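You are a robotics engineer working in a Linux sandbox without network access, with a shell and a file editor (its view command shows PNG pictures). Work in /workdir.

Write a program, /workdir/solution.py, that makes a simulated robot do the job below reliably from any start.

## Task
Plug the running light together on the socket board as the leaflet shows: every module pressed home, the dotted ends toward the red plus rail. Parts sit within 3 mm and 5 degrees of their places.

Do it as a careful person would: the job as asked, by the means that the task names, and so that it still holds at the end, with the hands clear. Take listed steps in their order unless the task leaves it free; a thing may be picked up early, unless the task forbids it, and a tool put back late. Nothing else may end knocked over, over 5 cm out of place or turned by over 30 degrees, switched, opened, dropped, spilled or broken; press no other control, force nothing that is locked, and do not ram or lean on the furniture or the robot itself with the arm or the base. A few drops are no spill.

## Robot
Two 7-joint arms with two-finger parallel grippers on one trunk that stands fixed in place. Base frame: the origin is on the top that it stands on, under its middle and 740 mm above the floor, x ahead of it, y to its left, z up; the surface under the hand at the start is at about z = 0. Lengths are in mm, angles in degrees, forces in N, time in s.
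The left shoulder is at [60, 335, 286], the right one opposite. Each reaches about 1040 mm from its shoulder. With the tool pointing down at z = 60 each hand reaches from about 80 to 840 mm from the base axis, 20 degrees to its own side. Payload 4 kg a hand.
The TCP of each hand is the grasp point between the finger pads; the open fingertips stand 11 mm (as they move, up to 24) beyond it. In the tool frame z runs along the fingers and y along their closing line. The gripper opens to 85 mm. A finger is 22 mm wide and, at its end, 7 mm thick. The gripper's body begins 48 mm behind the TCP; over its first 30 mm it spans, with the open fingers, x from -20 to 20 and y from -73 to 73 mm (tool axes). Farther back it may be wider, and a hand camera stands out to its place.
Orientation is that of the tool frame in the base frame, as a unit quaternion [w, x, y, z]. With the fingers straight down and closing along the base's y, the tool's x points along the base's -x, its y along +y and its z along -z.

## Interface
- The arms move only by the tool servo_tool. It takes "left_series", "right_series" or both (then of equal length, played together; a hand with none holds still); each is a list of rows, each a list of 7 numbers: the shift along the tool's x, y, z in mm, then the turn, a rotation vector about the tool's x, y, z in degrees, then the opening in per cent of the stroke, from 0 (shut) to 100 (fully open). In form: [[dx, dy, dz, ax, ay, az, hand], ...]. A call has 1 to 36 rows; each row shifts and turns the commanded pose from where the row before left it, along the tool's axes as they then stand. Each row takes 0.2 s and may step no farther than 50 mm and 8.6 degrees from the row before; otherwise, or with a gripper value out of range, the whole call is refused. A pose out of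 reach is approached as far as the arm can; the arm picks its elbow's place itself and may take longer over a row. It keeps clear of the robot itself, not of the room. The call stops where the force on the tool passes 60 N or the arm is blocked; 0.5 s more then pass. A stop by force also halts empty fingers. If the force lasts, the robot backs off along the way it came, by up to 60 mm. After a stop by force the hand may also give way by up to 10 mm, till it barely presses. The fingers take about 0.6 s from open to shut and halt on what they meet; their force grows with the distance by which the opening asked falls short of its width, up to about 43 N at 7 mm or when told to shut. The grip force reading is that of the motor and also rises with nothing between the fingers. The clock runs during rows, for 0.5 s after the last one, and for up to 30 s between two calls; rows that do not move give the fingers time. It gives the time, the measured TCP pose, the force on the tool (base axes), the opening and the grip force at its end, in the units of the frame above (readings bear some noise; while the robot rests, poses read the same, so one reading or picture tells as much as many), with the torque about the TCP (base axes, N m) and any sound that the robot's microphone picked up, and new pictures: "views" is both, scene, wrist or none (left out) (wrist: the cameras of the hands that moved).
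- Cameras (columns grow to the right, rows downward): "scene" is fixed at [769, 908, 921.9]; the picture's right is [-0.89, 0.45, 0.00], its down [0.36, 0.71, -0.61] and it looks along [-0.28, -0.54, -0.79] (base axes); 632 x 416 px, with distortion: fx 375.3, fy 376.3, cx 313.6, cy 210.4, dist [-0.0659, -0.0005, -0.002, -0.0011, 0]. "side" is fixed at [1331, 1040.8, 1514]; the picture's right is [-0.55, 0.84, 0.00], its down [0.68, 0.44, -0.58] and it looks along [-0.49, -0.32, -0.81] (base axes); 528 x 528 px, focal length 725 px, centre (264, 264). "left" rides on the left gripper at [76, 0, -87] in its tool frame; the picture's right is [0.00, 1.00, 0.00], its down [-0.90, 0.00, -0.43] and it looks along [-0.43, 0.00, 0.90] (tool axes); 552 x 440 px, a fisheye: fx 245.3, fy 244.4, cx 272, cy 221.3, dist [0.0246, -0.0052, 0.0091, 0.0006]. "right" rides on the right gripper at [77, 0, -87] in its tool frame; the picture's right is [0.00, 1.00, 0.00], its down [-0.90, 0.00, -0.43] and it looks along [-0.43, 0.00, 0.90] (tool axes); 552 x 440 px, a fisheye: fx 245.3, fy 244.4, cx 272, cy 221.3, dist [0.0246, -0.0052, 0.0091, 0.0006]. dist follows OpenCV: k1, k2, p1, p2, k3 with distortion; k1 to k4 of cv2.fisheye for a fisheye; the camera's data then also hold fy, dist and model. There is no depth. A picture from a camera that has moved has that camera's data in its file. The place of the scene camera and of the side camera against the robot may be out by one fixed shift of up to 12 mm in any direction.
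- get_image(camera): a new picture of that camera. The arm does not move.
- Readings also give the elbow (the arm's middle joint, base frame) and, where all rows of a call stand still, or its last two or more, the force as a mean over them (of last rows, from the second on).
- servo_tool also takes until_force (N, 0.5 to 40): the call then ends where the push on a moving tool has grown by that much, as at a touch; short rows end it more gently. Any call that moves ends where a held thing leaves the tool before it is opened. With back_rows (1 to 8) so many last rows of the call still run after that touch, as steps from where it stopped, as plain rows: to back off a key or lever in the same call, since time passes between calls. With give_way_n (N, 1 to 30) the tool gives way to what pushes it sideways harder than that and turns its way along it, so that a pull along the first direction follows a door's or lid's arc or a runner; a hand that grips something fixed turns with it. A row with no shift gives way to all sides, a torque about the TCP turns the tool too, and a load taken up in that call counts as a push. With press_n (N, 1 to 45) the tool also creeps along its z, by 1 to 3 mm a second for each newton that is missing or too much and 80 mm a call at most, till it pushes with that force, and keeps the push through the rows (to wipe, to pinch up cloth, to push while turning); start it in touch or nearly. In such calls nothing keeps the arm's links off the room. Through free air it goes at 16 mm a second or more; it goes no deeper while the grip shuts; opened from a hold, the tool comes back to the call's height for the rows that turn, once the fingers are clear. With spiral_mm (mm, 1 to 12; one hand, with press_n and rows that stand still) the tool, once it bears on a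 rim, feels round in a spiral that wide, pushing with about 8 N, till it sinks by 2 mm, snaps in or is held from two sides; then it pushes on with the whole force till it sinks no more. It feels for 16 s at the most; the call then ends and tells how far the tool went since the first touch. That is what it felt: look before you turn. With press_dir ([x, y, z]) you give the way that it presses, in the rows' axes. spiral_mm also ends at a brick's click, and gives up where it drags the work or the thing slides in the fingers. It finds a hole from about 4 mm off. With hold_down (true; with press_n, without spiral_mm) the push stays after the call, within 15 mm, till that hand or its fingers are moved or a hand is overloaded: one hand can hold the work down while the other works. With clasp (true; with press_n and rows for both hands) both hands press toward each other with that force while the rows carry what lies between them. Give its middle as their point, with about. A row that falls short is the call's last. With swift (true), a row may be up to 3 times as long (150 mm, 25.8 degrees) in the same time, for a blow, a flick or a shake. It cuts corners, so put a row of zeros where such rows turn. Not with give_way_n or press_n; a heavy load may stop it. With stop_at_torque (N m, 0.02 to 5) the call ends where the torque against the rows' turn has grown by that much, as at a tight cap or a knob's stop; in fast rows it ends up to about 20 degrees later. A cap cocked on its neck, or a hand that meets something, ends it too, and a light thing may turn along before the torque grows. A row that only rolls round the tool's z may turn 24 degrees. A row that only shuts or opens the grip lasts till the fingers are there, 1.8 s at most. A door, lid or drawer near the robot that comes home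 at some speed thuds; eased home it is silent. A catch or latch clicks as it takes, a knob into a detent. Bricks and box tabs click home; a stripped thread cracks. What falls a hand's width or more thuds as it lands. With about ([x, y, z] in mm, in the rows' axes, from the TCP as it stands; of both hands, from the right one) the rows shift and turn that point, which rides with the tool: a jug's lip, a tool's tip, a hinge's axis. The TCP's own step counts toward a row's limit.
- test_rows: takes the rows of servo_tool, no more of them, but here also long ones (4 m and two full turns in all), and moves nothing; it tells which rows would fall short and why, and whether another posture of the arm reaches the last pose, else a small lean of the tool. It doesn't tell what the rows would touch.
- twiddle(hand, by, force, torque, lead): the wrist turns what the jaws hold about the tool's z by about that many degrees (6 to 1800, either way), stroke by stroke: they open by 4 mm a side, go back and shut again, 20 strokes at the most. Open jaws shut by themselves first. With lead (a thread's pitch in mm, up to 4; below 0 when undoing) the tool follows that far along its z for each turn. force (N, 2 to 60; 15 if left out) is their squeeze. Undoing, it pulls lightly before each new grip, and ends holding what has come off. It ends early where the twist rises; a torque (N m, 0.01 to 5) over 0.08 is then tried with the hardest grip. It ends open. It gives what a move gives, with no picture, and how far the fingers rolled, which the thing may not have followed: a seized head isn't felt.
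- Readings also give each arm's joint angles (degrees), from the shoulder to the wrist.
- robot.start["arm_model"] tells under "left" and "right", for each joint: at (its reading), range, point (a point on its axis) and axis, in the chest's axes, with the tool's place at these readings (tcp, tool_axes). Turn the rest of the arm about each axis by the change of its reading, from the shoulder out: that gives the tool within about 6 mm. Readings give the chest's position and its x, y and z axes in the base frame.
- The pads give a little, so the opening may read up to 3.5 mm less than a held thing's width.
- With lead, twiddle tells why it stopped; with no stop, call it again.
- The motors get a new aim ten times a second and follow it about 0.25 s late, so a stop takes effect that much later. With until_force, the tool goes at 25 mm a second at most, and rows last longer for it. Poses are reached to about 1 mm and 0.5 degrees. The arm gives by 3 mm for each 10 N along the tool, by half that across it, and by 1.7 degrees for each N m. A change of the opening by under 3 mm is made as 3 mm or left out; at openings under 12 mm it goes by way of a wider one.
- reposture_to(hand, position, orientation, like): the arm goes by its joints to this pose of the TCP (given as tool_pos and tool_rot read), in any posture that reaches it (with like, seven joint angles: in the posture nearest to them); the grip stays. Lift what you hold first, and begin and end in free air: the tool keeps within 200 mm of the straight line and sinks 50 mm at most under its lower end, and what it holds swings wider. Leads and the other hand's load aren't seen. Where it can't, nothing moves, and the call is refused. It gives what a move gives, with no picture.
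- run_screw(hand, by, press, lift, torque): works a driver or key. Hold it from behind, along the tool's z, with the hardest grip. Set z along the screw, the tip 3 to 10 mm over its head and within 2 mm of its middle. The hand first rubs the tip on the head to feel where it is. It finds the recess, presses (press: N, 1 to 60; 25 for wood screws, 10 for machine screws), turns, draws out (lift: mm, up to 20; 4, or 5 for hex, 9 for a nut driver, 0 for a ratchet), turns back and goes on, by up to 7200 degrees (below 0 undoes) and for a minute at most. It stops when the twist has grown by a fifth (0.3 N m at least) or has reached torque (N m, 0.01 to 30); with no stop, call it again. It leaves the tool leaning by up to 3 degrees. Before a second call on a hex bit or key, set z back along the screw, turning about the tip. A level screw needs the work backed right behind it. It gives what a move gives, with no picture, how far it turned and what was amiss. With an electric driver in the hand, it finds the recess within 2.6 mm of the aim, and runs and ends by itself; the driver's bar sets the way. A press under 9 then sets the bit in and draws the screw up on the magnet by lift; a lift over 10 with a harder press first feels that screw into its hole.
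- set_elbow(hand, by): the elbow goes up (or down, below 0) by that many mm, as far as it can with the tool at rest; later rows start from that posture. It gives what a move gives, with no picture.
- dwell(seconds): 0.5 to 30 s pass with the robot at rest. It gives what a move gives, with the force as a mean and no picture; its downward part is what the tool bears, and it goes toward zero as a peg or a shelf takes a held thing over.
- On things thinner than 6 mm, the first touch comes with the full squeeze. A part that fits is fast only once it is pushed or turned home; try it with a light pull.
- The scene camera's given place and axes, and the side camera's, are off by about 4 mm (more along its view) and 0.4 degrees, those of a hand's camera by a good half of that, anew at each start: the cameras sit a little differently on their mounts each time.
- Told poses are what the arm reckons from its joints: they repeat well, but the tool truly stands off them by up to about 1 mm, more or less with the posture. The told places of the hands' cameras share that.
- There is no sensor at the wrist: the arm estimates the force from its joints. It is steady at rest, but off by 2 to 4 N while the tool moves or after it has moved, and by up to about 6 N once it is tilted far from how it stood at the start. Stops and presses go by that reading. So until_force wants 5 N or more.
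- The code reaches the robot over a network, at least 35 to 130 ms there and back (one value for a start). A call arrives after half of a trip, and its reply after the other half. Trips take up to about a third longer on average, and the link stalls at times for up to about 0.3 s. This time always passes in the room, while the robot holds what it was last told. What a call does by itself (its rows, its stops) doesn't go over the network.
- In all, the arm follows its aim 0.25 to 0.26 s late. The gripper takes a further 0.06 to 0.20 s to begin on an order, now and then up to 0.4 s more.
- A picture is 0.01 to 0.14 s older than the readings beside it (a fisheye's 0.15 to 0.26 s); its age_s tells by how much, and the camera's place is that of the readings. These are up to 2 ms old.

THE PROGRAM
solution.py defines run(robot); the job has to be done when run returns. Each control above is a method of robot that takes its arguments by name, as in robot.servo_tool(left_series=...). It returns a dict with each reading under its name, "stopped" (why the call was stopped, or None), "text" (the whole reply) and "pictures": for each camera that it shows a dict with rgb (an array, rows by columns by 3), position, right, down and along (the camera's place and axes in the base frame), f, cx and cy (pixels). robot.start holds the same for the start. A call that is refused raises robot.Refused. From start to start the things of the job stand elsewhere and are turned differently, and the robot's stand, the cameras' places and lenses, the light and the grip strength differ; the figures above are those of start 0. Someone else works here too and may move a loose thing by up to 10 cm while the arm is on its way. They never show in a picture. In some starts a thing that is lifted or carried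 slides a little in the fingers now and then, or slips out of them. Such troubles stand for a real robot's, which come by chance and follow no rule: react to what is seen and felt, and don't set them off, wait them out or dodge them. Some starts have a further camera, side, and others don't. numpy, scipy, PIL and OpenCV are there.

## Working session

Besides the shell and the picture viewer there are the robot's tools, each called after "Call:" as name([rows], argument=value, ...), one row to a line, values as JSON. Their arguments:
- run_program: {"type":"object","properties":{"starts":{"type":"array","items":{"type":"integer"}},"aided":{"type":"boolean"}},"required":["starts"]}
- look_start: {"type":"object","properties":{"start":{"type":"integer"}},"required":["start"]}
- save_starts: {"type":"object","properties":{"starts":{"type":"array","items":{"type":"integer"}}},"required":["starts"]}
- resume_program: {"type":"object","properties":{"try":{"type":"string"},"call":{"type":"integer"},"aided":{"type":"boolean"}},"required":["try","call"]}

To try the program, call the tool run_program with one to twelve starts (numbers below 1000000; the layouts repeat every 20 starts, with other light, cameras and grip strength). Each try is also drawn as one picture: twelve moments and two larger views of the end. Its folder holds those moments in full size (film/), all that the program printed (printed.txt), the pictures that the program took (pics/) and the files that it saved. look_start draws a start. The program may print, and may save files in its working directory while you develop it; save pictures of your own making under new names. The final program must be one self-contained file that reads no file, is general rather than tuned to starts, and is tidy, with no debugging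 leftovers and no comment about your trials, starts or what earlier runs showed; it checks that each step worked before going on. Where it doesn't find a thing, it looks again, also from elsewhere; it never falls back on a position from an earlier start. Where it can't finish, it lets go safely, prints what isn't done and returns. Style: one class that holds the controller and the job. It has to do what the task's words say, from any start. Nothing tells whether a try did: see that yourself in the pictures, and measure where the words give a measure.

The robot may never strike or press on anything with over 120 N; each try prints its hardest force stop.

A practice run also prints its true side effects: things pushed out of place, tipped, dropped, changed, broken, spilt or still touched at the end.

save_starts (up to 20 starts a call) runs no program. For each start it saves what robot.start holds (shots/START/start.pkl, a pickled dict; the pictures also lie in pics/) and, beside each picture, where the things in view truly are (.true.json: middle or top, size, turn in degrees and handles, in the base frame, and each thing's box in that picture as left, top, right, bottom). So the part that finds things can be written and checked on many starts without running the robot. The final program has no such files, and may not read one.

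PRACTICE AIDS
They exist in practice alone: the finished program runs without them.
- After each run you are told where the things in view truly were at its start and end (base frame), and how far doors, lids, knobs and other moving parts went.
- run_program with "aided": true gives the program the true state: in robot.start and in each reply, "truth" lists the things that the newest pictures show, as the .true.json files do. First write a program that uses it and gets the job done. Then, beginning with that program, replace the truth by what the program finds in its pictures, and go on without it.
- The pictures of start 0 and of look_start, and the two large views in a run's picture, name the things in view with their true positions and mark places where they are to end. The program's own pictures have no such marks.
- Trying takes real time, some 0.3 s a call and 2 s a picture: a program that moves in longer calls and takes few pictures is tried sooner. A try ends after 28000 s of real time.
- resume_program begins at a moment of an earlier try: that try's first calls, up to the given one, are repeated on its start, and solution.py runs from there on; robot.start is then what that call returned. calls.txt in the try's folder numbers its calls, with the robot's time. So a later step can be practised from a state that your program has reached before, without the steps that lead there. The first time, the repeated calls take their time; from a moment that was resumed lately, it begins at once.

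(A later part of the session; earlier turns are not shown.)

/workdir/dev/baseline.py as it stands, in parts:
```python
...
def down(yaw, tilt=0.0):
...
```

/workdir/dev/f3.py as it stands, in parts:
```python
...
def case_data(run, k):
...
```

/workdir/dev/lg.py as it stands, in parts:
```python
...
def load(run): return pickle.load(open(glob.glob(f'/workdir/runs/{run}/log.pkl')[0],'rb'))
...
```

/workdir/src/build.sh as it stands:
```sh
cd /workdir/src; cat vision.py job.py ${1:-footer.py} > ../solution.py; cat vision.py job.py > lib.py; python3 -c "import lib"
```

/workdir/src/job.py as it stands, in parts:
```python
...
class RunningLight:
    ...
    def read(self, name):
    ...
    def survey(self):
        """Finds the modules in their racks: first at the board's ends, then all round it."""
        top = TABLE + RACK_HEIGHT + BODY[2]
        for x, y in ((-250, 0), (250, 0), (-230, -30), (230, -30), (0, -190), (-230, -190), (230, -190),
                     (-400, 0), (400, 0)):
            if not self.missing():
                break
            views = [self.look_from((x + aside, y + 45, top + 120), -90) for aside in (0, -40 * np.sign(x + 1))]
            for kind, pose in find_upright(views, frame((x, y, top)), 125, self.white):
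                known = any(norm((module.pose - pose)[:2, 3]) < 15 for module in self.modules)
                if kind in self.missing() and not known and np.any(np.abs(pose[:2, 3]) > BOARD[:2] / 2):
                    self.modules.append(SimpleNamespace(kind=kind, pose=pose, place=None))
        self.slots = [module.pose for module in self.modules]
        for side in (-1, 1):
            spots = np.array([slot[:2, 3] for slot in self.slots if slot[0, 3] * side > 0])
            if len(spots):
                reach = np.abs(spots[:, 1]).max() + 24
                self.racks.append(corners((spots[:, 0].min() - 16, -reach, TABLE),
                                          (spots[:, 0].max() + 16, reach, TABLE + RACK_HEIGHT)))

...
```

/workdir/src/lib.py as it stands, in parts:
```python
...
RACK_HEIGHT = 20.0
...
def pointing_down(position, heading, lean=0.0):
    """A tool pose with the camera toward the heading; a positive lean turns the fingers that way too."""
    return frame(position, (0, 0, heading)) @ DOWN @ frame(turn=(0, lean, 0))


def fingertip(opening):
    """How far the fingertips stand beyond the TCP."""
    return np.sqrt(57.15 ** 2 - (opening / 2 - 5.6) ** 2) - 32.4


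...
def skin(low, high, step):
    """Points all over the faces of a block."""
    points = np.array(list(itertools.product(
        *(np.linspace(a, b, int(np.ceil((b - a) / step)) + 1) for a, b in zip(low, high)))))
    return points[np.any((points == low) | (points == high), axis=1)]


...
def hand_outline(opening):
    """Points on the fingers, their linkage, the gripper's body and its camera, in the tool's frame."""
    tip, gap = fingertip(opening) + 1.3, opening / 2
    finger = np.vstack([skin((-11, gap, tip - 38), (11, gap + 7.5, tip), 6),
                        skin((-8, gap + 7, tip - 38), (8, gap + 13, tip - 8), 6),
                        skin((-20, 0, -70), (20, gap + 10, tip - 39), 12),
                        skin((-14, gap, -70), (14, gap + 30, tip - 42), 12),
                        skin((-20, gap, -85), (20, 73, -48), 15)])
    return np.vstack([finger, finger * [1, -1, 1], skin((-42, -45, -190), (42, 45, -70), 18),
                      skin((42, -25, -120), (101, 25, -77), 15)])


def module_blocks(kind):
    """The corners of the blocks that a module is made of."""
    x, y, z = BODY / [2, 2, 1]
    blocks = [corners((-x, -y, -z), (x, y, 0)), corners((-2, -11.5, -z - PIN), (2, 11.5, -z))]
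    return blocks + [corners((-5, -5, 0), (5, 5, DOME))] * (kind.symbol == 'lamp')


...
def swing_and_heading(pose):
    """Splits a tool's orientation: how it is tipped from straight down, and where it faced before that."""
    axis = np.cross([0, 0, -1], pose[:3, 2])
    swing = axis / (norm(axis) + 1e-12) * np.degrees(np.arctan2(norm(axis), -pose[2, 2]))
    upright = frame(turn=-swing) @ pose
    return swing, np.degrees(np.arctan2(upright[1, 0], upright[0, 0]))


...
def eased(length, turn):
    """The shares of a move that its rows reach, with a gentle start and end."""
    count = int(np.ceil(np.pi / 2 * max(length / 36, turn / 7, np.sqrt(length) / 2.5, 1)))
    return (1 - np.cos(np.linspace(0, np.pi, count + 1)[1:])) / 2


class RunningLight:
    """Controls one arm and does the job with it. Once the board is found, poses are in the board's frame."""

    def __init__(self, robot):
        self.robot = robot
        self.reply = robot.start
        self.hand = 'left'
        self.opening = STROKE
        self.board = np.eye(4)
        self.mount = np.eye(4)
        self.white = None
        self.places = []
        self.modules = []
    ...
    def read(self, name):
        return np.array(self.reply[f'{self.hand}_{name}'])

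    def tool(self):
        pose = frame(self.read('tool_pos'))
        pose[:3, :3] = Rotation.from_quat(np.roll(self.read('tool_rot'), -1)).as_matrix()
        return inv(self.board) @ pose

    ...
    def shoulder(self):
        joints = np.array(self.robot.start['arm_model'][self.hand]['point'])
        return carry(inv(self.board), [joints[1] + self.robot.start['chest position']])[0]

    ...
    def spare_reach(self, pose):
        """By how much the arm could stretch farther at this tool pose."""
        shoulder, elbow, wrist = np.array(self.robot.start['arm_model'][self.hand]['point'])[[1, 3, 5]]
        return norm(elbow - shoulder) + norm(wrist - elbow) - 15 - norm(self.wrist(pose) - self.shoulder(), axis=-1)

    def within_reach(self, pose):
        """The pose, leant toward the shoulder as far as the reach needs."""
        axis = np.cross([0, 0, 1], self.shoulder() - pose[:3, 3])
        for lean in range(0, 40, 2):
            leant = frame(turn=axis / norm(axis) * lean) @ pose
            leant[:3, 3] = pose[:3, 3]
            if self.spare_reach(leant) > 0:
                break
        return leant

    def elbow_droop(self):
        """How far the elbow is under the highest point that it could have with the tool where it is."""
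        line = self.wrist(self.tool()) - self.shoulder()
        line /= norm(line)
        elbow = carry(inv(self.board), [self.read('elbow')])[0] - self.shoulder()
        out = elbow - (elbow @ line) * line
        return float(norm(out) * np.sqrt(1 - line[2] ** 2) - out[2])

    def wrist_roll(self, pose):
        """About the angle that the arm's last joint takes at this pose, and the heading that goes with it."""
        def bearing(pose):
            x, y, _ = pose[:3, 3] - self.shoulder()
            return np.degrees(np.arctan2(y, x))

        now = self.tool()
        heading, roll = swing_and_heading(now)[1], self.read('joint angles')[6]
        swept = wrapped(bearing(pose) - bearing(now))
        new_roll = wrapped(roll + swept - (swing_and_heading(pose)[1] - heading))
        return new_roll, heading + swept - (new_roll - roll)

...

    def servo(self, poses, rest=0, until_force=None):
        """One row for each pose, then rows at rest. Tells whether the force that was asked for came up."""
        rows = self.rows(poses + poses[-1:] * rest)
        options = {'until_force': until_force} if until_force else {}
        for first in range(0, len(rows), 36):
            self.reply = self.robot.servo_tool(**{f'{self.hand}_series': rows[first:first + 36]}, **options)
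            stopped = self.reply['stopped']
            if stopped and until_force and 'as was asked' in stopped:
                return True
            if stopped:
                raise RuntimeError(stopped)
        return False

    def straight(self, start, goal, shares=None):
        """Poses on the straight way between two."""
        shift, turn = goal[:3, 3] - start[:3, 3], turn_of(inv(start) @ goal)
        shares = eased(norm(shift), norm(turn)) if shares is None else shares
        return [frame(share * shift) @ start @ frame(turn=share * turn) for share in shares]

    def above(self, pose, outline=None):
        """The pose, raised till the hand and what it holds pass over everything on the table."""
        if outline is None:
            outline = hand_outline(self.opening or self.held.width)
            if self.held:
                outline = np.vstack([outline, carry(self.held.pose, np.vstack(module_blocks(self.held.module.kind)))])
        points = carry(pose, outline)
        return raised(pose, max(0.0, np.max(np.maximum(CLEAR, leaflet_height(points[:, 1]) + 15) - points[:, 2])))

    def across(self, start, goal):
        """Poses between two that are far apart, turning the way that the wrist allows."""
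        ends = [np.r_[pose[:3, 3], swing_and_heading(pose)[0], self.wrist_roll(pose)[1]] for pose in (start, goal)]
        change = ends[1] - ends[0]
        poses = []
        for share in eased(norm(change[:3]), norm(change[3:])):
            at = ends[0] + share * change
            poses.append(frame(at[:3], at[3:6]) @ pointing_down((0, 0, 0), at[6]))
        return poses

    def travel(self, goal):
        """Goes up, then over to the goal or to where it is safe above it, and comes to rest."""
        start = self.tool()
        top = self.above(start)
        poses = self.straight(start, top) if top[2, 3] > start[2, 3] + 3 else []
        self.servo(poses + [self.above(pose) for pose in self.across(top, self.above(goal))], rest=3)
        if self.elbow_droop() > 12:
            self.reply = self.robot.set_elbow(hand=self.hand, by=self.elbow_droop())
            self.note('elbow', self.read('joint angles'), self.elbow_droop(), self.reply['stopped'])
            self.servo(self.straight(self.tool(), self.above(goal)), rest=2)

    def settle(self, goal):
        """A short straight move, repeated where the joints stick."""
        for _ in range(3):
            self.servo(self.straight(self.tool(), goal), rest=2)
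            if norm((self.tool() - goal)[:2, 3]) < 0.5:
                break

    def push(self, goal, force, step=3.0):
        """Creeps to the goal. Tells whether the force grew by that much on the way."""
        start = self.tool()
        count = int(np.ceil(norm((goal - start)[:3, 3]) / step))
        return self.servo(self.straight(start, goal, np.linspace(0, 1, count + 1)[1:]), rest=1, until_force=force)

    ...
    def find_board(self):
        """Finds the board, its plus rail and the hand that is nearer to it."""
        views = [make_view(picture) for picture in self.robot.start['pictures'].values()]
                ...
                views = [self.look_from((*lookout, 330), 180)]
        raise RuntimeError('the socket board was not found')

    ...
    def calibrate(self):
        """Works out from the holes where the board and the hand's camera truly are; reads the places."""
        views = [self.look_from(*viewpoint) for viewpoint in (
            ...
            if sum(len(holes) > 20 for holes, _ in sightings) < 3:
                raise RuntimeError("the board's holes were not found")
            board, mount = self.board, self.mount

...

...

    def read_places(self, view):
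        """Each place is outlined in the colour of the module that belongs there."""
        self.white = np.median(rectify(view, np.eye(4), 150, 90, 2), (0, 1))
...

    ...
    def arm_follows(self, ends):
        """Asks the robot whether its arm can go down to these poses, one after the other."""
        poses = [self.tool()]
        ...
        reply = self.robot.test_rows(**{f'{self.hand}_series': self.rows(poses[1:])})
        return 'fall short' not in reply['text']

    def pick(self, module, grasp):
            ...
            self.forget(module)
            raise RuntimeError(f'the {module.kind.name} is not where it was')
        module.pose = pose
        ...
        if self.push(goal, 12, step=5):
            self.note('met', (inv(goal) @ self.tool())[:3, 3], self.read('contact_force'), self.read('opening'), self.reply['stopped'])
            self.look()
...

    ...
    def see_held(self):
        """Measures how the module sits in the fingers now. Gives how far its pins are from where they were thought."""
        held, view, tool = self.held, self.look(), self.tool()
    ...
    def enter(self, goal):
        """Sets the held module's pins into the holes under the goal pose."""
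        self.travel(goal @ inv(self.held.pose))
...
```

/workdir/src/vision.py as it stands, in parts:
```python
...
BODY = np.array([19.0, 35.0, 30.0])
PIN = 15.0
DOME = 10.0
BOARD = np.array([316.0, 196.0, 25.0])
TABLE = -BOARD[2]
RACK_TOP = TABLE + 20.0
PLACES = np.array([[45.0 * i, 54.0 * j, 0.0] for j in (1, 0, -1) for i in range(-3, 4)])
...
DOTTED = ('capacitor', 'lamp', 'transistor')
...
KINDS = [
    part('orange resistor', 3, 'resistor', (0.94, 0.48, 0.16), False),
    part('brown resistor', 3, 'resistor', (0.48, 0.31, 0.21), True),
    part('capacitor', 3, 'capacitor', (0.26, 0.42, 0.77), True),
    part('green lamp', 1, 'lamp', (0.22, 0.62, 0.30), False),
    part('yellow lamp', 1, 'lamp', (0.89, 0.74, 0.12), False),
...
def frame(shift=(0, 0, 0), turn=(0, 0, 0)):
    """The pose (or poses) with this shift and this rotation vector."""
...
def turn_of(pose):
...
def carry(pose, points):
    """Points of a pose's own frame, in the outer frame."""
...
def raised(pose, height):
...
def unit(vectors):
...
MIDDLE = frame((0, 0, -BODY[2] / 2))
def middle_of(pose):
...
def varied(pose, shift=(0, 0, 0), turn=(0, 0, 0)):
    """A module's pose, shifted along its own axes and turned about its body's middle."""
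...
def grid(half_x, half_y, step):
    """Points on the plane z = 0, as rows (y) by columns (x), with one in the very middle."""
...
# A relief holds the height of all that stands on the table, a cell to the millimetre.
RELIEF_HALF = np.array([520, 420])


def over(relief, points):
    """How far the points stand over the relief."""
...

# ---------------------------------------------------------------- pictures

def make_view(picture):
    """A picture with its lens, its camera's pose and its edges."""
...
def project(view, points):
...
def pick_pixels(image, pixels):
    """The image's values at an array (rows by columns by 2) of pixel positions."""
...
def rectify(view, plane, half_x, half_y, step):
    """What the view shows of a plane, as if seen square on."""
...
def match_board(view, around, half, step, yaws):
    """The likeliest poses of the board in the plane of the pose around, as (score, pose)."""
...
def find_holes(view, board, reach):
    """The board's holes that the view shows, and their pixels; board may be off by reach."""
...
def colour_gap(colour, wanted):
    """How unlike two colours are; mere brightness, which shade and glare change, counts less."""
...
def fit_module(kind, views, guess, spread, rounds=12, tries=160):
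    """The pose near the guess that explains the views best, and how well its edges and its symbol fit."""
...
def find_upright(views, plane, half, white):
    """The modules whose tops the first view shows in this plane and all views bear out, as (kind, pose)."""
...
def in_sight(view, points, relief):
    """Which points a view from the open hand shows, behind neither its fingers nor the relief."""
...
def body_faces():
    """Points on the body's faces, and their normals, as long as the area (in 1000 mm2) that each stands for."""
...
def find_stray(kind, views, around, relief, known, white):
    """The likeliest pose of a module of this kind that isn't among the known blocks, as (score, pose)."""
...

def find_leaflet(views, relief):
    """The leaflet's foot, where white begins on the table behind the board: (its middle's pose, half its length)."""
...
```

```bash
cd /workdir/src; python3 - <<'E'
s=open('vision.py').read()
a=s.index('def find_leaflet')
s=s[:a]+'''def find_leaflet(views, relief, white):
    """The leaflet's foot, where white begins behind the board: (its middle's pose, half its length), or None."""
    points = grid(400, 100, 2) + [0, 200, TABLE]
    paper = shown = 0
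    for view in views:
        colours = pick_pixels(view.rgb, project(view, points)) / white
        seen = in_sight(view, points, relief)
        paper += seen * (np.ptp(colours, axis=-1) < 0.2 * colours.mean(-1))
        shown += seen
    paper, shown = (paper / np.maximum(shown, 1)).astype(np.float32), (shown > 0).astype(np.float32)
    xs, sides = points[0, :, 0], np.array([-10, -6, -2, 2, 6, 10])[:, None]
    best = 25, None
    for y, yaw in itertools.product(np.arange(104, 250, 2), np.arange(-25, 25.1, 1)):
        cells = (np.dstack(np.broadcast_arrays(xs, y + xs * np.tan(np.radians(yaw)) + sides)) - points[0, 0, :2]) / 2
        seen, across = pick_pixels(shown, cells).min(0), pick_pixels(paper, cells)
        edge = seen * (across[3:].mean(0) - across[:3].mean(0))
        if edge.sum() > best[0]:
            best = edge.sum(), (frame((0, y, 0), (0, 0, yaw)), edge, (seen > 0.5) & (across.max(0) < 0.3))
    if best[1] is None:
        return None
    foot, edge, bare = best[1]
    middle = np.average(xs, weights=np.maximum(edge, 0) ** 2)
    bare = cv2.erode(bare.astype(np.uint8), np.ones((7, 1))).ravel() > 0
    low, high = xs[bare & (xs < middle)].max(initial=-400), xs[bare & (xs > middle)].min(initial=400)
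    return foot @ frame(((low + high) / 2 / foot[0, 0], 0, 0)), (high - low) / 2 / foot[0, 0]
'''
open('vision.py','w').write(s)
j=open('job.py').read()
j=j.replace("TABLE = -BOARD[2]\n","").replace("RELIEF_HALF = np.array([520, 420])\n","").replace("TABLE + RACK_HEIGHT","RACK_TOP")
open('job.py','w').write(j)
E
sh build.sh; cd ../dev; cat > f5.py <<'E'
from f3 import *
import lib
ims=[]
for s in (0,3,5,7,8,11):
    run=f'009_start{s}'
    for k in range(len(load(run)['cases'])):
        L,c,views,job,relief=case_data(run,k)
        t=time.time(); r=lib.find_leaflet(views,relief,L['white'])
        print(s,k,c['at'][:2].astype(int),None if r is None else (carry(r[0],[[-r[1],0,0],[r[1],0,0]])[:,:2].astype(int).tolist(),'y0 %.0f yaw %.0f'%(r[0][1,3]-r[0][0,3]*r[0][1,0]/r[0][0,0],turn_of(r[0])[2])),'%.1f'%(time.time()-t))
E
python3 f5.py
```

```text
0 0 [ 39 -18] ([[-400, 236], [168, 187]], 'y0 202 yaw -5') 0.3
0 1 [57 -3] ([[-400, 234], [172, 184]], 'y0 200 yaw -5') 0.3
0 2 [-183  -21] ([[-270, 225], [400, 167]], 'y0 202 yaw -5') 0.3
0 3 [-151   30] ([[-270, 223], [400, 165]], 'y0 200 yaw -5') 0.3
0 4 [26 44] ([[-400, 234], [182, 184]], 'y0 200 yaw -5') 0.3
0 5 [-46  -2] ([[-400, 236], [400, 167]], 'y0 202 yaw -5') 0.3
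0 6 [-193   72] ([[-272, 223], [224, 180]], 'y0 200 yaw -5') 0.3
0 7 [-75 -44] ([[-270, 225], [400, 167]], 'y0 202 yaw -5') 0.3
3 0 [-200  -59] ([[-274, 231], [400, 100]], 'y0 178 yaw -11') 0.3
3 1 [-89  -4] ([[-274, 231], [270, 125]], 'y0 178 yaw -11') 0.3
3 2 [-191   -6] ([[-274, 231], [400, 100]], 'y0 178 yaw -11') 0.3
3 3 [129  35] ([[-400, 246], [162, 147]], 'y0 176 yaw -10') 0.3
3 4 [-134   51] ([[-272, 228], [172, 142]], 'y0 176 yaw -11') 0.3
3 5 [147 -35] ([[-400, 246], [158, 148]], 'y0 176 yaw -10') 0.3
5 0 [-69 -45] ([[-254, 201], [400, 109]], 'y0 166 yaw -8') 0.3
5 1 [25 51] ([[-400, 220], [198, 136]], 'y0 164 yaw -8') 0.3
5 2 [95 -2] ([[-400, 220], [190, 137]], 'y0 164 yaw -8') 0.3
5 3 [-162   64] ([[-236, 197], [200, 135]], 'y0 164 yaw -8') 0.3
5 4 [-133  -32] ([[-226, 197], [400, 109]], 'y0 166 yaw -8') 0.3
5 5 [21 45] ([[-400, 220], [198, 136]], 'y0 164 yaw -8') 0.3
5 6 [89  3] ([[-400, 220], [192, 137]], 'y0 164 yaw -8') 0.3
5 7 [-127  -14] ([[-228, 198], [400, 109]], 'y0 166 yaw -8') 0.3
7 0 [-132    8] ([[-228, 230], [228, 141]], 'y0 186 yaw -11') 0.3
7 1 [44 -1] ([[-400, 263], [216, 144]], 'y0 186 yaw -11') 0.3
7 2 [-173  -47] ([[-226, 229], [400, 108]], 'y0 186 yaw -11') 0.3
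7 3 [-95  -3] ([[-228, 230], [10, 184]], 'y0 186 yaw -11') 0.3
7 4 [134  -8] ([[12, 183], [208, 145]], 'y0 186 yaw -11') 0.3
7 5 [-70 -47] ([[-400, 263], [4, 185]], 'y0 186 yaw -11') 0.3
7 6 [-177   67] ([[-226, 225], [224, 146]], 'y0 186 yaw -10') 0.3
7 7 [ -2 -46] ([[2, 185], [4, 185]], 'y0 186 yaw -10') 0.3
8 0 [-154   62] ([[-254, 188], [208, 147]], 'y0 166 yaw -5') 0.3
8 1 [44 -1] ([[-400, 206], [202, 142]], 'y0 164 yaw -6') 0.3
8 2 [123  35] ([[-400, 187], [194, 146]], 'y0 160 yaw -4') 0.3
8 3 [180  19] ([[-400, 196], [188, 145]], 'y0 162 yaw -5') 0.3
8 4 [-167   29] ([[-250, 185], [222, 144]], 'y0 164 yaw -5') 0.3
8 5 [-39 -24] ([[-194, 184], [400, 121]], 'y0 164 yaw -6') 0.3
8 6 [-118  -28] ([[-252, 190], [400, 121]], 'y0 164 yaw -6') 0.3
11 0 [-163  -51] ([[-340, 203], [400, 99]], 'y0 156 yaw -8') 0.3
11 1 [-44   0] ([[-400, 212], [110, 140]], 'y0 156 yaw -8') 0.3
11 2 [-48 -42] ([[-400, 212], [96, 142]], 'y0 156 yaw -8') 0.3
11 3 [-146  -21] ([[-342, 204], [400, 99]], 'y0 156 yaw -8') 0.3
11 4 [234  25] ([[-400, 181], [96, 147]], 'y0 154 yaw -4') 0.3
11 5 [44 -1] ([[-400, 207], [98, 145]], 'y0 158 yaw -7') 0.3
11 6 [-130   35] ([[-400, 210], [106, 139]], 'y0 154 yaw -8') 0.3
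11 7 [-149   60] ([[-376, 206], [108, 138]], 'y0 154 yaw -8') 0.3
11 8 [-92 -14] ([[-400, 212], [400, 99]], 'y0 156 yaw -8') 0.3
```

```bash
cd /workdir/src; python3 - <<'E'
s=open('vision.py').read()
a=s.index("    best = 25, None\n")
s=s[:a]+'''
    def along(line):
        y, slope = line
        cells = (np.dstack(np.broadcast_arrays(xs, y + slope * xs + sides)) - points[0, 0, :2]) / 2
        seen, across = pick_pixels(shown, cells).min(0), pick_pixels(paper, cells)
        return seen * (across[3:].mean(0) - across[:3].mean(0)), seen * (across.max(0) < 0.3)

    y, slope = max(itertools.product(range(104, 250, 2), np.arange(-0.4, 0.4, 0.02)), key=lambda line: along(line)[0].sum())
    foot, bare = (xs[np.convolve(share, np.ones(7) / 7, 'same') > 0.7] for share in along((y, slope)))
    if len(foot) < 25:
        return None
    low, high = bare[bare < foot.min()].max(initial=-400), bare[bare > foot.max()].min(initial=400)
    return SimpleNamespace(y=y - 3, slope=slope, low=low, high=high)
'''
s=s.replace('''"""The leaflet's foot, where white begins behind the board: (its middle's pose, half its length), or None."""''','''"""The line of the leaflet's foot, where white begins behind the board, from x = low to high; or None."""''')
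open('vision.py','w').write(s)
E
cat > job.py <<'E'


# ---------------------------------------------------------------- the hand and what is in its way

STROKE = 85.0
DOWN = frame(turn=(180, 0, 0))
CLEAR = BODY[2] + DOME + 15


def pointing_down(position, heading, lean=0.0):
    """A tool pose with the camera toward the heading; a positive lean turns the fingers that way too."""
    return frame(position, (0, 0, heading)) @ DOWN @ frame(turn=(0, lean, 0))


def fingertip(opening):
    """How far the fingertips stand beyond the TCP."""
    return np.sqrt(57.15 ** 2 - (opening / 2 - 5.6) ** 2) - 32.4


def corners(low, high):
    return np.array(list(itertools.product(*zip(low, high))), float)


def skin(low, high, step):
    """Points all over the faces of a block."""
    points = np.array(list(itertools.product(
        *(np.linspace(a, b, int(np.ceil((b - a) / step)) + 1) for a, b in zip(low, high)))))
    return points[np.any((points == low) | (points == high), axis=1)]


@functools.lru_cache(None)
def hand_outline(opening):
    """Points on the fingers, their linkage, the gripper's body and its camera, in the tool's frame."""
    tip, gap = fingertip(opening) + 1.3, opening / 2
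    finger = np.vstack([skin((-11, gap, tip - 38), (11, gap + 7.5, tip), 6),
                        skin((-8, gap + 7, tip - 38), (8, gap + 13, tip - 8), 6),
                        skin((-20, 0, -70), (20, gap + 10, tip - 39), 12),
                        skin((-14, gap, -70), (14, gap + 30, tip - 42), 12),
                        skin((-20, gap, -85), (20, 73, -48), 15)])
    return np.vstack([finger, finger * [1, -1, 1], skin((-42, -45, -190), (42, 45, -70), 18),
                      skin((42, -25, -120), (101, 25, -77), 15)])


def has_room(relief, tool, opening):
    return over(relief, carry(tool, hand_outline(opening))).min() > 2


def module_blocks(kind):
    """The corners of the blocks that a module is made of."""
    x, y, z = BODY / [2, 2, 1]
    blocks = [corners((-x, -y, -z), (x, y, 0)), corners((-2, -11.5, -z - PIN), (2, 11.5, -z))]
    return blocks + [corners((-5, -5, 0), (5, 5, DOME))] * (kind.symbol == 'lamp')


@functools.lru_cache(None)
def grasps(dome):
    """Ways to hold a module: tool poses in its frame, with the width gripped, the opening before and a cost."""
    found = []

    def add(tip, width, cost, way):
        pose = tip @ frame((0, 0, -fingertip(width)))
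        found.extend(SimpleNamespace(pose=pose, width=width, opening=width + play, cost=cost + extra, way=way)
                     for play, extra in ((13, 0), (9, 0.5), (6, 2)))

    for lean, aside, depth in itertools.product(range(-180, 180, 5), (-6, -3, 0, 3, 6), (8, 4, 0, -4)):
        tip = pointing_down((0, 0, 0), 0, lean) @ frame((aside, 0, depth))
        for heading, (half, width) in zip((0, 90, 180, 270), [(BODY[0] / 2, BODY[1]), (BODY[1] / 2, BODY[0])] * 2):
            face = grid(half, BODY[2] / 2, 1).reshape(-1, 3)[:, [0, 2, 1]]
            x, _, z = carry(inv(tip), face).T
            touched = face[(np.abs(x) < 11) & (z < 0)]
            if len(touched) > 150:
                cost = (width == BODY[1]) + (550 - len(touched)) / 100 + abs(touched[:, 0].mean()) / 2
                add(MIDDLE @ frame(turn=(0, 0, heading)) @ tip, width, cost, (heading, lean))
        # From the top to the pins' tips: only good for moving a module out of a tight corner.
        x, _, z = carry(inv(tip), [(0, 0, -9.5), (0, 0, 9.5)]).T
        if np.all((np.abs(x) < 10) & (z < -3)) or not dome and np.any((np.abs(x) < 7) & (z < -3)):
            width = BODY[2] + PIN + dome
            for roll in (-90, 90):
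                add(frame((0, 0, dome - width / 2), (roll, 0, 0)) @ tip, width, 12 - depth / 4, (roll, lean, 'pins'))
    return found


def way_in(tool):
    """The tool's pose 30 mm before a grasp: as straight above it as the pads can slide past the module."""
    closing = tool[:3, 1]
    return frame(30 * unit([0, 0, 1] - closing[2] * closing)) @ tool


def tilt_of(pose):
    """By how much a tool is tipped from straight down."""
    return np.degrees(np.arccos(np.clip(-pose[..., 2, 2], -1, 1)))


def swing_and_heading(pose):
    """Splits a tool's orientation: how it is tipped from straight down, and where it faced before that."""
    swing = unit(np.cross([0, 0, -1], pose[:3, 2])) * tilt_of(pose)
    upright = frame(turn=-swing) @ pose
    return swing, np.degrees(np.arctan2(upright[1, 0], upright[0, 0]))


def wrapped(angle):
    return (angle + 180) % 360 - 180


def eased(length, turn):
    """The shares of a move that its rows reach, with a gentle start and end."""
    count = int(np.ceil(np.pi / 2 * max(length / 36, turn / 7, np.sqrt(length) / 2.5, 1)))
    return (1 - np.cos(np.linspace(0, np.pi, count + 1)[1:])) / 2


def lines_through(values):
    """The means of those values that lie close together."""
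    values = np.sort(values)
    return [group.mean() for group in np.split(values, np.flatnonzero(np.diff(values) > 10) + 1) if len(group)]


def resting_poses():
    """Poses in which a module can lie on the open table before the board, with costs; on its head it is worst."""
    poses = []
    for x, (facing, cost) in itertools.product((-60, -180), ((-90, 0), (-135, 0.3), (-45, 0.3), (0, 0.6), (180, 0.6))):
        spot = frame((x, -190, TABLE), (0, 0, facing))
        for roll, height in zip((0, 90, 180, 270), [*BODY[:2]] * 2):
            lying = raised(spot, height / 2) @ frame(turn=(0, 90, 0)) @ inv(MIDDLE)
            poses += [(varied(lying, turn=(0, 0, roll)), cost), (spot @ frame(turn=(0, 0, roll)) @ DOWN, cost + 8)]
    return poses


class RunningLight:
    """Controls one arm and does the job with it. Once the board is found, poses are in the board's frame.

    A step that doesn't work raises a RuntimeError.
    """

    def __init__(self, robot):
        self.robot = robot
        self.reply = robot.start
        self.hand = 'left'
        self.opening = STROKE
        self.board = np.eye(4)
        self.mount = np.eye(4)
        self.white = None
        self.leaflet = SimpleNamespace(y=115, slope=0, low=-np.inf, high=np.inf)
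        self.places = []
        self.racks = []
        self.slots = []
        self.modules = []
        self.held = None
        self.lost_at = np.zeros(3)
        self.sought = []
        self.failed_grasps = []

    # ------------------------------------------------------------ readings

    def read(self, name):
        return np.array(self.reply[f'{self.hand}_{name}'])

    def tool(self):
        pose = frame(self.read('tool_pos'))
        pose[:3, :3] = Rotation.from_quat(np.roll(self.read('tool_rot'), -1)).as_matrix()
        return inv(self.board) @ pose

    def look(self):
        view = make_view(self.robot.get_image(camera=self.hand)['pictures'][self.hand])
        view.pose, view.tool = inv(self.board) @ view.told @ self.mount, self.tool()
        return view

    # ------------------------------------------------------------ the arm's reach

    def shoulder(self):
        joints = np.array(self.robot.start['arm_model'][self.hand]['point'])
        return carry(inv(self.board), [joints[1] + self.robot.start['chest position']])[0]

    def wrist(self, pose):
        arm = self.robot.start['arm_model'][self.hand]
        return pose[..., :3, 3] - norm(np.subtract(arm['tcp'], arm['point'][5])) * pose[..., :3, 2]

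    def spare_reach(self, pose):
        """By how much the arm could stretch farther at this tool pose."""
        shoulder, elbow, wrist = np.array(self.robot.start['arm_model'][self.hand]['point'])[[1, 3, 5]]
        return norm(elbow - shoulder) + norm(wrist - elbow) - 15 - norm(self.wrist(pose) - self.shoulder(), axis=-1)

    def within_reach(self, pose):
        """The pose, leant toward the shoulder as far as the reach needs."""
        axis = unit(np.cross([0, 0, 1], self.shoulder() - pose[:3, 3]))
        for lean in range(0, 50, 2):
            leant = frame(turn=axis * lean) @ pose
            leant[:3, 3] = pose[:3, 3]
            if self.spare_reach(leant) > 0:
                break
        return leant

    def elbow_droop(self):
        """How far the elbow is under the highest point that it could have with the tool where it is."""
        line = unit(self.wrist(self.tool()) - self.shoulder())
        elbow = carry(inv(self.board), [self.read('elbow')])[0] - self.shoulder()
        out = elbow - (elbow @ line) * line
        return float(norm(out) * np.sqrt(1 - line[2] ** 2) - out[2])

    def wrist_roll(self, pose):
        """About the angle that the arm's last joint takes at this pose, and the heading that goes with it."""
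        def bearing(pose):
            x, y, _ = pose[:3, 3] - self.shoulder()
            return np.degrees(np.arctan2(y, x))

        now = self.tool()
        heading, roll = swing_and_heading(now)[1], self.read('joint angles')[6]
        swept = wrapped(bearing(pose) - bearing(now))
        new_roll = wrapped(roll + swept - (swing_and_heading(pose)[1] - heading))
        return new_roll, heading + swept - (new_roll - roll)

    def arm_follows(self, ends):
        """Asks the robot whether its arm can go down to these poses, one after the other."""
        poses = [self.tool()]
        for end in ends:
            top = raised(end, 75)
            way = self.across(poses[-1], top)
            poses += way[::-max(1, len(way) // 5)][::-1] + [end, top]
        reply = self.robot.test_rows(**{f'{self.hand}_series': self.rows(poses[1:])})
        return 'fall short' not in reply['text']

    # ------------------------------------------------------------ what is in the way

    def surroundings(self, points):
        """The height kept clear at these points for the leaflet, which leans back, and for all beyond the racks."""
        x, y, leaflet = points[..., 0], points[..., 1], self.leaflet
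        foot = np.where((x > leaflet.low) & (x < leaflet.high), leaflet.y + leaflet.slope * x, 220)
        return TABLE + np.clip(2.7 * (y - np.maximum(foot, 105)), 110 * (np.abs(x) > 400), 260)

    def relief(self, without=(), surroundings=True):
        blocks = [corners((*-BOARD[:2] / 2, TABLE), (*BOARD[:2] / 2, 0))] + self.racks
        blocks += [carry(module.pose, block) for module in self.modules if all(module is not other for other in without)
                   for block in module_blocks(module.kind)]
        cells = grid(*RELIEF_HALF, 1)
        relief = np.full(cells.shape[:2], TABLE, np.float32)
        for block in sorted(blocks, key=lambda block: block[:, 2].max()):
            outline = cv2.convexHull(np.round(block[:, :2] + RELIEF_HALF).astype(np.int32))
            cv2.fillConvexPoly(relief, outline, float(block[:, 2].max()))
        relief = cv2.dilate(relief, np.ones((3, 3)))
        return np.maximum(relief, self.surroundings(cells), dtype=np.float32) if surroundings else relief

    def above(self, pose):
        """The pose, raised till the hand and what it holds pass over everything on the table."""
        outline = hand_outline(self.opening or self.held.grasp.width)
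        if self.held:
            outline = np.vstack([outline, carry(self.held.pose, np.vstack(module_blocks(self.held.module.kind)))])
        points = carry(pose, outline)
        tallest = max([CLEAR] + [module.pose[2, 3] + 25 for module in self.modules if not module.in_holes])
        return raised(pose, max(0.0, np.max(np.maximum(tallest, self.surroundings(points) + 15) - points[:, 2])))

    # ------------------------------------------------------------ moves

    def rows(self, poses):
        steps = inv([self.tool()] + poses[:-1]) @ poses
        return [[*map(float, step[:3, 3]), *map(float, turn_of(step)), 100 * self.opening / STROKE] for step in steps]

    def servo(self, poses, rest=0, until_force=None):
        """One row for each pose, then rows at rest. Tells whether the force that was asked for came up."""
        rows = self.rows(poses + poses[-1:] * rest)
        options = {'until_force': until_force} if until_force else {}
        for first in range(0, len(rows), 36):
            self.reply = self.robot.servo_tool(**{f'{self.hand}_series': rows[first:first + 36]}, **options)
            stopped = self.reply['stopped']
            if stopped and until_force and 'as was asked' in stopped:
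                return True
            if stopped:
                raise RuntimeError(stopped)
        return False

    def straight(self, start, goal, shares=None):
        """Poses on the straight way between two."""
        shift, turn = goal[:3, 3] - start[:3, 3], turn_of(inv(start) @ goal)
        shares = eased(norm(shift), norm(turn)) if shares is None else shares
        return [frame(share * shift) @ start @ frame(turn=share * turn) for share in shares]

    def across(self, start, goal):
        """Poses between two that are far apart, turning the way that the wrist allows."""
        ends = [np.r_[pose[:3, 3], swing_and_heading(pose)[0], self.wrist_roll(pose)[1]] for pose in (start, goal)]
        change = ends[1] - ends[0]
        poses = []
        for share in eased(norm(change[:3]), norm(change[3:])):
            at = ends[0] + share * change
            poses.append(frame(at[:3], at[3:6]) @ pointing_down((0, 0, 0), at[6]))
        return poses

    def travel(self, goal):
        """Goes up, then over to the goal or to where it is safe above it, and comes to rest."""
        start = self.tool()
        top = self.above(start)
        poses = self.straight(start, top) if top[2, 3] > start[2, 3] + 3 else []
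        for pose in map(self.above, self.across(top, self.above(goal))):
            last = poses[-1] if poses else start
            count = int(norm((pose - last)[:3, 3]) / 48) + 1
            poses += self.straight(last, pose, np.linspace(0, 1, count + 1)[1:])
        self.servo(poses, rest=3)
        if self.elbow_droop() > 12:
            self.reply = self.robot.set_elbow(hand=self.hand, by=self.elbow_droop())
            self.note('elbow', self.read('joint angles'), self.elbow_droop(), self.reply['stopped'])
            self.servo(self.straight(self.tool(), self.above(goal)), rest=2)

    def settle(self, goal):
        """A short straight move, repeated where the joints stick."""
        for _ in range(3):
            self.servo(self.straight(self.tool(), goal), rest=2)
            if norm((self.tool() - goal)[:2, 3]) < 0.5:
                break

    def push(self, goal, force, step=5.0):
        """Creeps to the goal. Tells whether the force grew by that much on the way."""
        start = self.tool()
        count = int(max(norm((goal - start)[:3, 3]) / step, norm(turn_of(inv(start) @ goal)) / 4)) + 1
        return self.servo(self.straight(start, goal, np.linspace(0, 1, count + 1)[1:]), rest=1, until_force=force)

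    def set_fingers(self, opening):
        self.opening = opening
        self.servo([self.tool()], rest=1)

    def look_from(self, position, heading, lean=0.0):
        self.travel(self.within_reach(self.above(pointing_down(position, heading, lean))))
        return self.look()

    # ------------------------------------------------------------ the board

    def find_board(self):
        """Finds the board, its plus rail and the hand that is nearer to it."""
        views = [make_view(picture) for picture in self.robot.start['pictures'].values()]
        for lookout in ((450, 400), (450, -400), (600, 150), (300, 600), (300, -600), None):
            plane = frame((450, 0, BOARD[2]))
            guesses = [guess for view in views for guess in match_board(view, plane, 750, 3, range(0, 180, 3))]
            for _, guess in sorted(guesses, key=lambda guess: -guess[0])[:2]:
                if self.confirm_board(guess):
                    return
            if lookout:
                self.board, self.hand = np.eye(4), 'left' if lookout[1] > 0 else 'right'
                views = [self.look_from((*lookout, 330), 180)]
        raise RuntimeError('the socket board was not found')

    def confirm_board(self, guess):
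        self.board, self.hand = np.eye(4), 'left' if guess[1, 3] > 0 else 'right'
        pose = min((guess @ pointing_down((0, 0, 290), heading) for heading in (90, -90)),
                   key=lambda pose: norm(turn_of(inv(self.tool()) @ pose)))
        self.travel(self.within_reach(pose))
        view = self.look()
        for score, board in match_board(view, guess, 210, 1.5, np.arange(-6, 6.1, 0.5))[:1]:
            if score > 0.5:
                rails = [rectify(view, board @ frame((0, y, 0)), 130, 4, 1).mean((0, 1)) for y in (83.5, -83.5)]
                redder = (rails[0] - rails[1]) @ [1, 0, -1] > 0
                self.board = board @ frame(turn=(0, 0, 0 if redder else 180))
                return True
        return False

    def calibrate(self):
        """Works out from the holes where the board and the hand's camera truly are; reads the places."""
        views = [self.look_from(*viewpoint) for viewpoint in (
            ((0, 20, 190), -90), ((-80, 20, 130), -90, 20), ((80, 10, 130), -90, -20),
            ((30, -10, 140), 180), ((0, -40, 140), 90))]
        prior = np.array([5, 5, 3, 2, 3, 3, 3, 1, 1, 1])
        for reach in (12, 4):
            sightings = [find_holes(view, np.eye(4), reach) for view in views]
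            if sum(len(holes) > 20 for holes, _ in sightings) < 3:
                raise RuntimeError("the board's holes were not found")
            board, mount = self.board, self.mount

            def misfit(change):
                self.board = board @ frame(change[:3], (0, 0, change[3]))
                self.mount = mount @ frame(change[4:7], change[7:])
                for view in views:
                    view.pose = inv(self.board) @ view.told @ self.mount
                return np.concatenate([(project(view, holes) - pixels).ravel()
                                       for view, (holes, pixels) in zip(views, sightings)] + [change / prior])

            misfit(least_squares(misfit, np.zeros(10), loss='soft_l1', f_scale=0.5).x)
        self.read_places(views[0])

    def read_places(self, view):
        """Each place is outlined in the colour of the module that belongs there."""
        self.white = np.median(rectify(view, np.eye(4), 150, 90, 2), (0, 1))
        wanted = [kind for kind in KINDS for _ in range(kind.count)]
        unlike = []
        for place in PLACES:
            across = rectify(view, frame(place), 15, 12, 0.25).mean(0)
            ground = across[np.abs(np.abs(np.linspace(-15, 15, len(across))) - 6) < 1].mean(0)
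            sides = across[8:28], across[-28:-8]
            tint = 1 - np.mean([side[side.sum(1).argmin()] for side in sides], 0) / ground
            unlike.append([colour_gap(tint, 0.7 * (1 - kind.colour)) - norm(tint) for kind in wanted])
        self.places = [SimpleNamespace(kind=wanted[k], pose=frame(PLACES[i] + [0, 0, BODY[2]]), module=None)
                       for i, k in zip(*linear_sum_assignment(unlike))]

    # ------------------------------------------------------------ finding the modules

    def missing(self):
        return [kind for kind in KINDS if sum(module.kind is kind for module in self.modules) < kind.count]

    def forget(self, module):
        """The module isn't where it was thought; it will be looked for round there."""
        self.lost_at = module.pose[:3, 3]
        self.modules = [other for other in self.modules if other is not module]
        for place in self.places:
            if place.module is module:
                place.module = None

    def survey(self):
        """Finds the modules in their racks, which stand at the board's ends, and from them the racks' slots."""
        top = RACK_TOP + BODY[2]
        for x, y in ((-250, 0), (250, 0), (-230, -30), (230, -30)):
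            if not self.missing():
                break
            views = [self.look_from((x + aside, y + 45, top + 120), -90) for aside in (0, -40 * np.sign(x))]
            for kind, pose in find_upright(views, frame((x, y, top)), 125, self.white):
                known = any(norm((module.pose - pose)[:2, 3]) < 15 for module in self.modules)
                if kind in self.missing() and not known and abs(pose[0, 3]) > BOARD[0] / 2:
                    self.modules.append(SimpleNamespace(kind=kind, pose=pose, in_holes=True))
        xs, ys = (lines_through([module.pose[axis, 3] for module in self.modules]) for axis in (0, 1))
        self.slots = [frame((x, y, top)) for x in xs for y in ys]
        for columns in ([x for x in xs if x < 0], [x for x in xs if x > 0]):
            if columns:
                reach = np.abs(ys).max() + 24
                self.racks.append(corners((min(columns) - 16, -reach, TABLE), (max(columns) + 16, reach, RACK_TOP)))

    def look_round(self, kind, spot):
        """Looks at a spot from above and from four sides for a stray module. Gives the best as (score, pose)."""
        self.opening = STROKE
        spot = np.array([*np.clip(spot[:2], -330, 330), 0])
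        views = [self.look_from(np.clip(spot + offset, -340, 340), heading, lean) for offset, heading, lean in (
            ((0, 40, 110), -90, 0), ((125, 35, 80), -90, 0), ((-125, 35, 80), -90, 0),
            ((0, -30, 85), -90, -20), ((0, 30, 85), 90, -20))]
        self.leaflet = find_leaflet(views, self.relief(surroundings=False), self.white) or self.leaflet
        known = [carry(module.pose, block) for module in self.modules for block in module_blocks(module.kind)[::2]]
        return find_stray(kind, views, spot, self.relief(), known, self.white)

    def search(self, kind):
        """Looks for a module where it was lost, then all over the work place."""
        everywhere = [np.array([x, y, 0]) for x in (-230, 0, 230) for y in (-150, 0, 130)]
        for spot in [self.lost_at] + sorted(everywhere, key=lambda spot: norm(spot - self.lost_at)):
            for _ in range(3):
                score, pose = self.look_round(kind, spot)
                self.note('stray', kind.name, spot, score, pose is not None and (middle_of(pose), pose[2, :3]))
                if score < 0.4:
                    break
                off = norm((middle_of(pose) - spot)[:2])
                if off < 45 and score > 0.6:
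                    self.modules.append(SimpleNamespace(kind=kind, pose=pose, in_holes=False))
                    return
                if off < 10:
                    break
                spot = middle_of(pose)
        self.sought.append(kind)
        print(f'A {kind.name} was not found.')

    # ------------------------------------------------------------ planning

    def plan(self, module, goals, steepest=60, without=()):
        """The best way to take the module to one of the goals (pose, cost), as (grasp, goal pose), or None."""
        relief = self.relief([module, *without])
        ways = grasps(DOME * (module.kind.symbol == 'lamp'))
        poses = np.array([grasp.pose for grasp in ways])
        picks = module.pose @ poses
        costs = np.array([grasp.cost for grasp in ways]) + tilt_of(picks) / 30 + 0.2 * picks[:, 1, 0]
        for failed in self.failed_grasps:
            costs += 4 * (norm(picks[:, :3, :3] - failed[:3, :3], axis=(1, 2)) + norm((picks - failed)[:, :3, 3], axis=1) / 40 < 0.8)

        def usable(tools, tilt):
            return (tilt_of(tools) < tilt) & (np.abs(tools[:, 2, 1]) < 0.6) & (self.spare_reach(tools) > 0)

        def fits(tool, opening):
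            return (has_room(relief, tool, opening) and abs(self.wrist_roll(tool)[0]) < 168
                    and self.spare_reach(raised(tool, 105 - tool[2, 3])) > 0)

        @functools.lru_cache(None)
        def can_pick(k):
            return fits(picks[k], ways[k].opening) and has_room(relief, way_in(picks[k]), ways[k].opening)

        options = []
        for g, (goal, cost) in enumerate(goals):
            if over(relief, carry(goal, body_faces()[0])).min() > -2:
                tools = goal @ poses
                # The camera should be on the upper side, where it sees the module's top, and away from the leaflet.
                total = (costs + cost + tilt_of(tools) / np.where(tools[:, 2, 0] < 0, 8, 20) + 0.5 * tools[:, 1, 0]
                         + norm((goal - module.pose)[:3, 3]) / 1000)
                options += [(total[k], k, g) for k in np.flatnonzero(usable(picks, 60) & usable(tools, steepest))]
        refused = []
        for _, k, g in sorted(options):
            grasp, goal = ways[k], goals[g][0]
            if len(refused) > 60:
                break
            if (grasp.way, g) in refused or grasp.way in refused or 'pins' in grasp.way and goal[2, 2] > 0.9:
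                continue
            if can_pick(k) and fits(goal @ grasp.pose, grasp.width + 4):
                if self.arm_follows([picks[k], goal @ grasp.pose]):
                    return grasp, goal
                refused.append((grasp.way, g) if self.arm_follows([picks[k]]) else grasp.way)
        return None

    # ------------------------------------------------------------ handling a module

    def sighted(self, module):
        """Checks from above that an upright module is where it was thought, and which end has the dot."""
        view = self.look()
        fit = max((fit_module(module.kind, [view], varied(module.pose, turn=(0, 0, turn)), (2, 2, 1.5, 0, 0, 2))
                   for turn in (0, 180)[:1 + (module.kind.symbol in DOTTED)]), key=lambda fit: fit.score)
        self.note('sighted', module.kind.name, (inv(module.pose) @ fit.pose)[:3, 3], fit.edges, fit.symbol)
        if fit.symbol < 0.6:
            self.forget(module)
            raise RuntimeError(f'the {module.kind.name} is not where it was')
        turned = fit.pose[:3, 1] @ module.pose[:3, 1] < 0
        module.pose = fit.pose
        if turned:
            raise RuntimeError(f"the {module.kind.name}'s dot is at its other end")

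    def pick(self, module, grasp):
        self.opening = grasp.opening
        self.travel(way_in(module.pose @ grasp.pose))
        if module.in_holes:
            self.sighted(module)
        goal = module.pose @ grasp.pose
        self.settle(raised(way_in(goal), max(0.0, (self.tool() - way_in(goal))[2, 3] - 10)))
        touched = self.push(way_in(goal), 12) or self.push(goal, 12)
        self.note('pick', module.kind.name, grasp.way, grasp.opening, touched, (inv(goal) @ self.tool())[:3, 3])
        if not touched:
            self.held = SimpleNamespace(module=module, grasp=grasp, pose=inv(grasp.pose))
            self.set_fingers(0)
            self.note('grip', self.read('opening'), self.read('contact_force'))
            if self.holding():
                for place in self.places:
                    if place.module is module:
                        place.module = None
                return
            self.held = None
            self.set_fingers(grasp.opening)
        self.failed_grasps.append(goal)
        self.forget(module)
        raise RuntimeError(f'the fingers did not get hold of the {module.kind.name}')

    def holding(self):
        return abs(self.read('opening') - self.held.grasp.width + 0.5) < 3.5

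    def held_at(self):
        return self.tool() @ self.held.pose

    def see_held(self):
        """Measures how the module sits in the fingers now. Gives how far its pins are from where they were thought."""
        held, view, guess = self.held, self.look(), self.held_at()
        closing = np.abs(held.pose[1, :3])
        near, far = (fit_module(held.module.kind, [view], guess, np.r_[(1 - closing) * shift + 0.7 * closing, turn * closing + 0.3])
                     for shift, turn in (((1.5, 1.5, 5), 0.7), (6, 10)))
        fit = far if far.score > near.score + 0.12 else near
        self.note('held', (inv(guess) @ fit.pose)[:3, 3], turn_of(inv(guess) @ fit.pose), fit.edges, fit.symbol, far.score - near.score)
        if fit.edges < 0.3 or 0 < fit.symbol < 0.5:
            raise RuntimeError(f'the {held.module.kind.name} is not in the fingers as it should be')
        held.pose = inv(self.tool()) @ fit.pose
        pins = [[0, 0, -BODY[2] - PIN]]
        return norm(carry(fit.pose, pins) - carry(guess, pins))

    def entered(self, goal):
        """Whether the held module's pins are in the holes under the goal pose."""
        off = inv(goal) @ self.held_at()
        return norm(off[:2, 3]) < 5 and off[2, 3] < PIN - 3.5 and norm(turn_of(off)) < 10

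    def enter(self, goal):
        """Sets the held module's pins into the holes under the goal pose."""
        if self.entered(goal):
            return
        name, relief = self.held.module.kind.name, self.relief([self.held.module])
        self.travel(goal @ inv(self.held.pose))
        self.see_held()
        for nudge in ((0, 0), (0, 0), (0, 1.8), (0, -1.8), (1.8, 0), (-1.8, 0)):
            aim = goal @ frame((*nudge, 0))
            for _ in range(3):
                if not has_room(relief, raised(goal, 4) @ inv(self.held.pose), self.held.grasp.width):
                    raise RuntimeError(f'the {name} has turned too far in the fingers')
                hover = raised(aim, PIN + 6) @ inv(self.held.pose)
                self.settle(raised(self.tool(), 10) if self.push(hover, 12) else hover)
                if self.see_held() < 0.8:
                    break
            self.note('aim', (inv(aim) @ self.held_at())[:3, 3])
            self.push(raised(aim, PIN - 8) @ inv(self.held.pose), 14, step=3)
            self.note('entered', (inv(goal) @ self.held_at())[:3, 3], self.read('contact_force'), bool(self.reply['stopped']))
            if self.entered(goal):
                return
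            self.servo(self.straight(self.tool(), raised(self.tool(), 10)))
        raise RuntimeError(f"the {name}'s pins did not find their holes")

    def press(self, goal):
        """Presses the held module down till it snaps home or is seen to be there. Tells whether it is."""
        for force in (26, 36):
            left = (self.held_at() - goal)[2, 3]
            self.push(raised(self.tool(), -left - force / 2 - 3), force - np.clip(self.read('contact_force')[2], 0, 20), step=3)
            self.note('pressed', (inv(goal) @ self.held_at())[:3, 3], bool(self.reply['stopped']), self.reply.get('heard'))
            if 'snap' in str(self.reply.get('heard')):
                return True
            self.see_held()
        return (self.held_at() - goal)[2, 3] < 1.5

    def let_go(self, pose):
        """Opens the fingers as far as there is room, and draws them up. The module is left at this pose."""
        held, self.held = self.held, None
        held.module.pose = pose
        relief, width = self.relief([held.module]), max(held.grasp.width, float(self.read('opening')))
        self.set_fingers(next((width + play for play in (13, 9, 6) if has_room(relief, self.tool(), width + play)), width + 4))
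        self.travel(self.tool())

    def lay_down(self, tool):
        """Lowers the held module, with the tool turned as in this pose, till it meets the table; lets it go."""
        module = self.held.module
        self.travel(tool)
        if not self.push(raised(tool, -15), 8) and not self.holding():
            raise RuntimeError(f'the {module.kind.name} has left the fingers')
        self.let_go(self.held_at())
        self.forget(module)

    def get_clear(self):
        """After a step that didn't work: lays aside what the hand still holds, and brings the hand up."""
        if self.held:
            self.set_fingers(0)
            if self.read('opening') > 8:
                self.lay_down(pointing_down((-120, -190, TABLE + 15 + 26), -90))
            else:
                held, self.held, self.opening = self.held, None, 12
                held.module.pose = self.tool()
                self.forget(held.module)
        self.travel(self.tool())

    # ------------------------------------------------------------ the job

    def free_places(self, kind):
        return [place for place in self.places if place.kind is kind and not place.module]

    def is_home(self, place, views):
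        """Whether the views show the place's module there, the right way round."""
        fit, turned = (fit_module(place.kind, views, varied(place.pose, turn=(0, 0, turn)), (0.7, 0.7, 1.5, 0, 0, 0.7), 6, 80)
                       for turn in (0, 180))
        self.note('home', place.kind.name, (fit.pose - place.pose)[:3, 3], fit.edges, fit.symbol, turned.symbol)
        return fit.symbol > 0.55 and (place.kind.symbol not in DOTTED or fit.symbol > turned.symbol)

    def plug(self, module, grasp, goal):
        self.pick(module, grasp)
        self.enter(goal)
        pressed = self.press(goal)
        self.let_go(goal)
        module.in_holes = True
        place = min(self.free_places(module.kind), key=lambda place: norm((place.pose - goal)[:3, 3]))
        if not (pressed and self.is_home(place, [self.look()])):
            raise RuntimeError(f'the {module.kind.name} has not gone home')
        place.module = module

    def stand_up(self, module, grasp, goal):
        """Sets a module loosely into holes, from where it can be taken from above."""
        self.pick(module, grasp)
        self.enter(goal)
        self.push(goal @ inv(self.held.pose), 7, step=3)
        self.note('stood', (inv(goal) @ self.held_at())[:3, 3], bool(self.reply['stopped']), self.reply.get('heard'))
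        self.let_go(raised(goal, np.clip((self.held_at() - goal)[2, 3], 0, 4)))
        module.in_holes = True

    def take_aside(self, module, grasp, goal):
        self.pick(module, grasp)
        self.lay_down(goal @ grasp.pose)

    def advance(self, kind):
        """Takes one module of this kind to its place or, if it has fallen over, a step toward that."""
        for lost in self.missing():
            if lost not in self.sought:
                self.search(lost)
        loose = [module for module in self.modules if module.kind is kind
                 and all(place.module is not module for place in self.places)]
        turns = (0,) if kind.symbol in DOTTED else (0, 180)
        places = [(varied(place.pose, turn=(0, 0, turn)), 0) for place in self.free_places(kind) for turn in turns]
        slots = [(varied(slot, turn=(0, 0, turn)), 1.5) for slot in self.slots for turn in (0, 180)]
        for module in sorted(loose, key=lambda module: (module.in_holes, norm(module.pose[:3, 3] - self.shoulder()))):
            steps = [(self.plug, places, 46)] if module.in_holes else [(self.stand_up, places + slots, 60)]
            for step, goals, steepest in steps + [(self.take_aside, resting_poses(), 60)]:
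                plan = self.plan(module, goals, steepest)
                self.note('plan', step.__name__, plan and (plan[0].way, plan[0].opening, plan[1][:3, 3], tilt_of(module.pose @ plan[0].pose), tilt_of(plan[1] @ plan[0].pose)))
                if plan:
                    return step(module, *plan)
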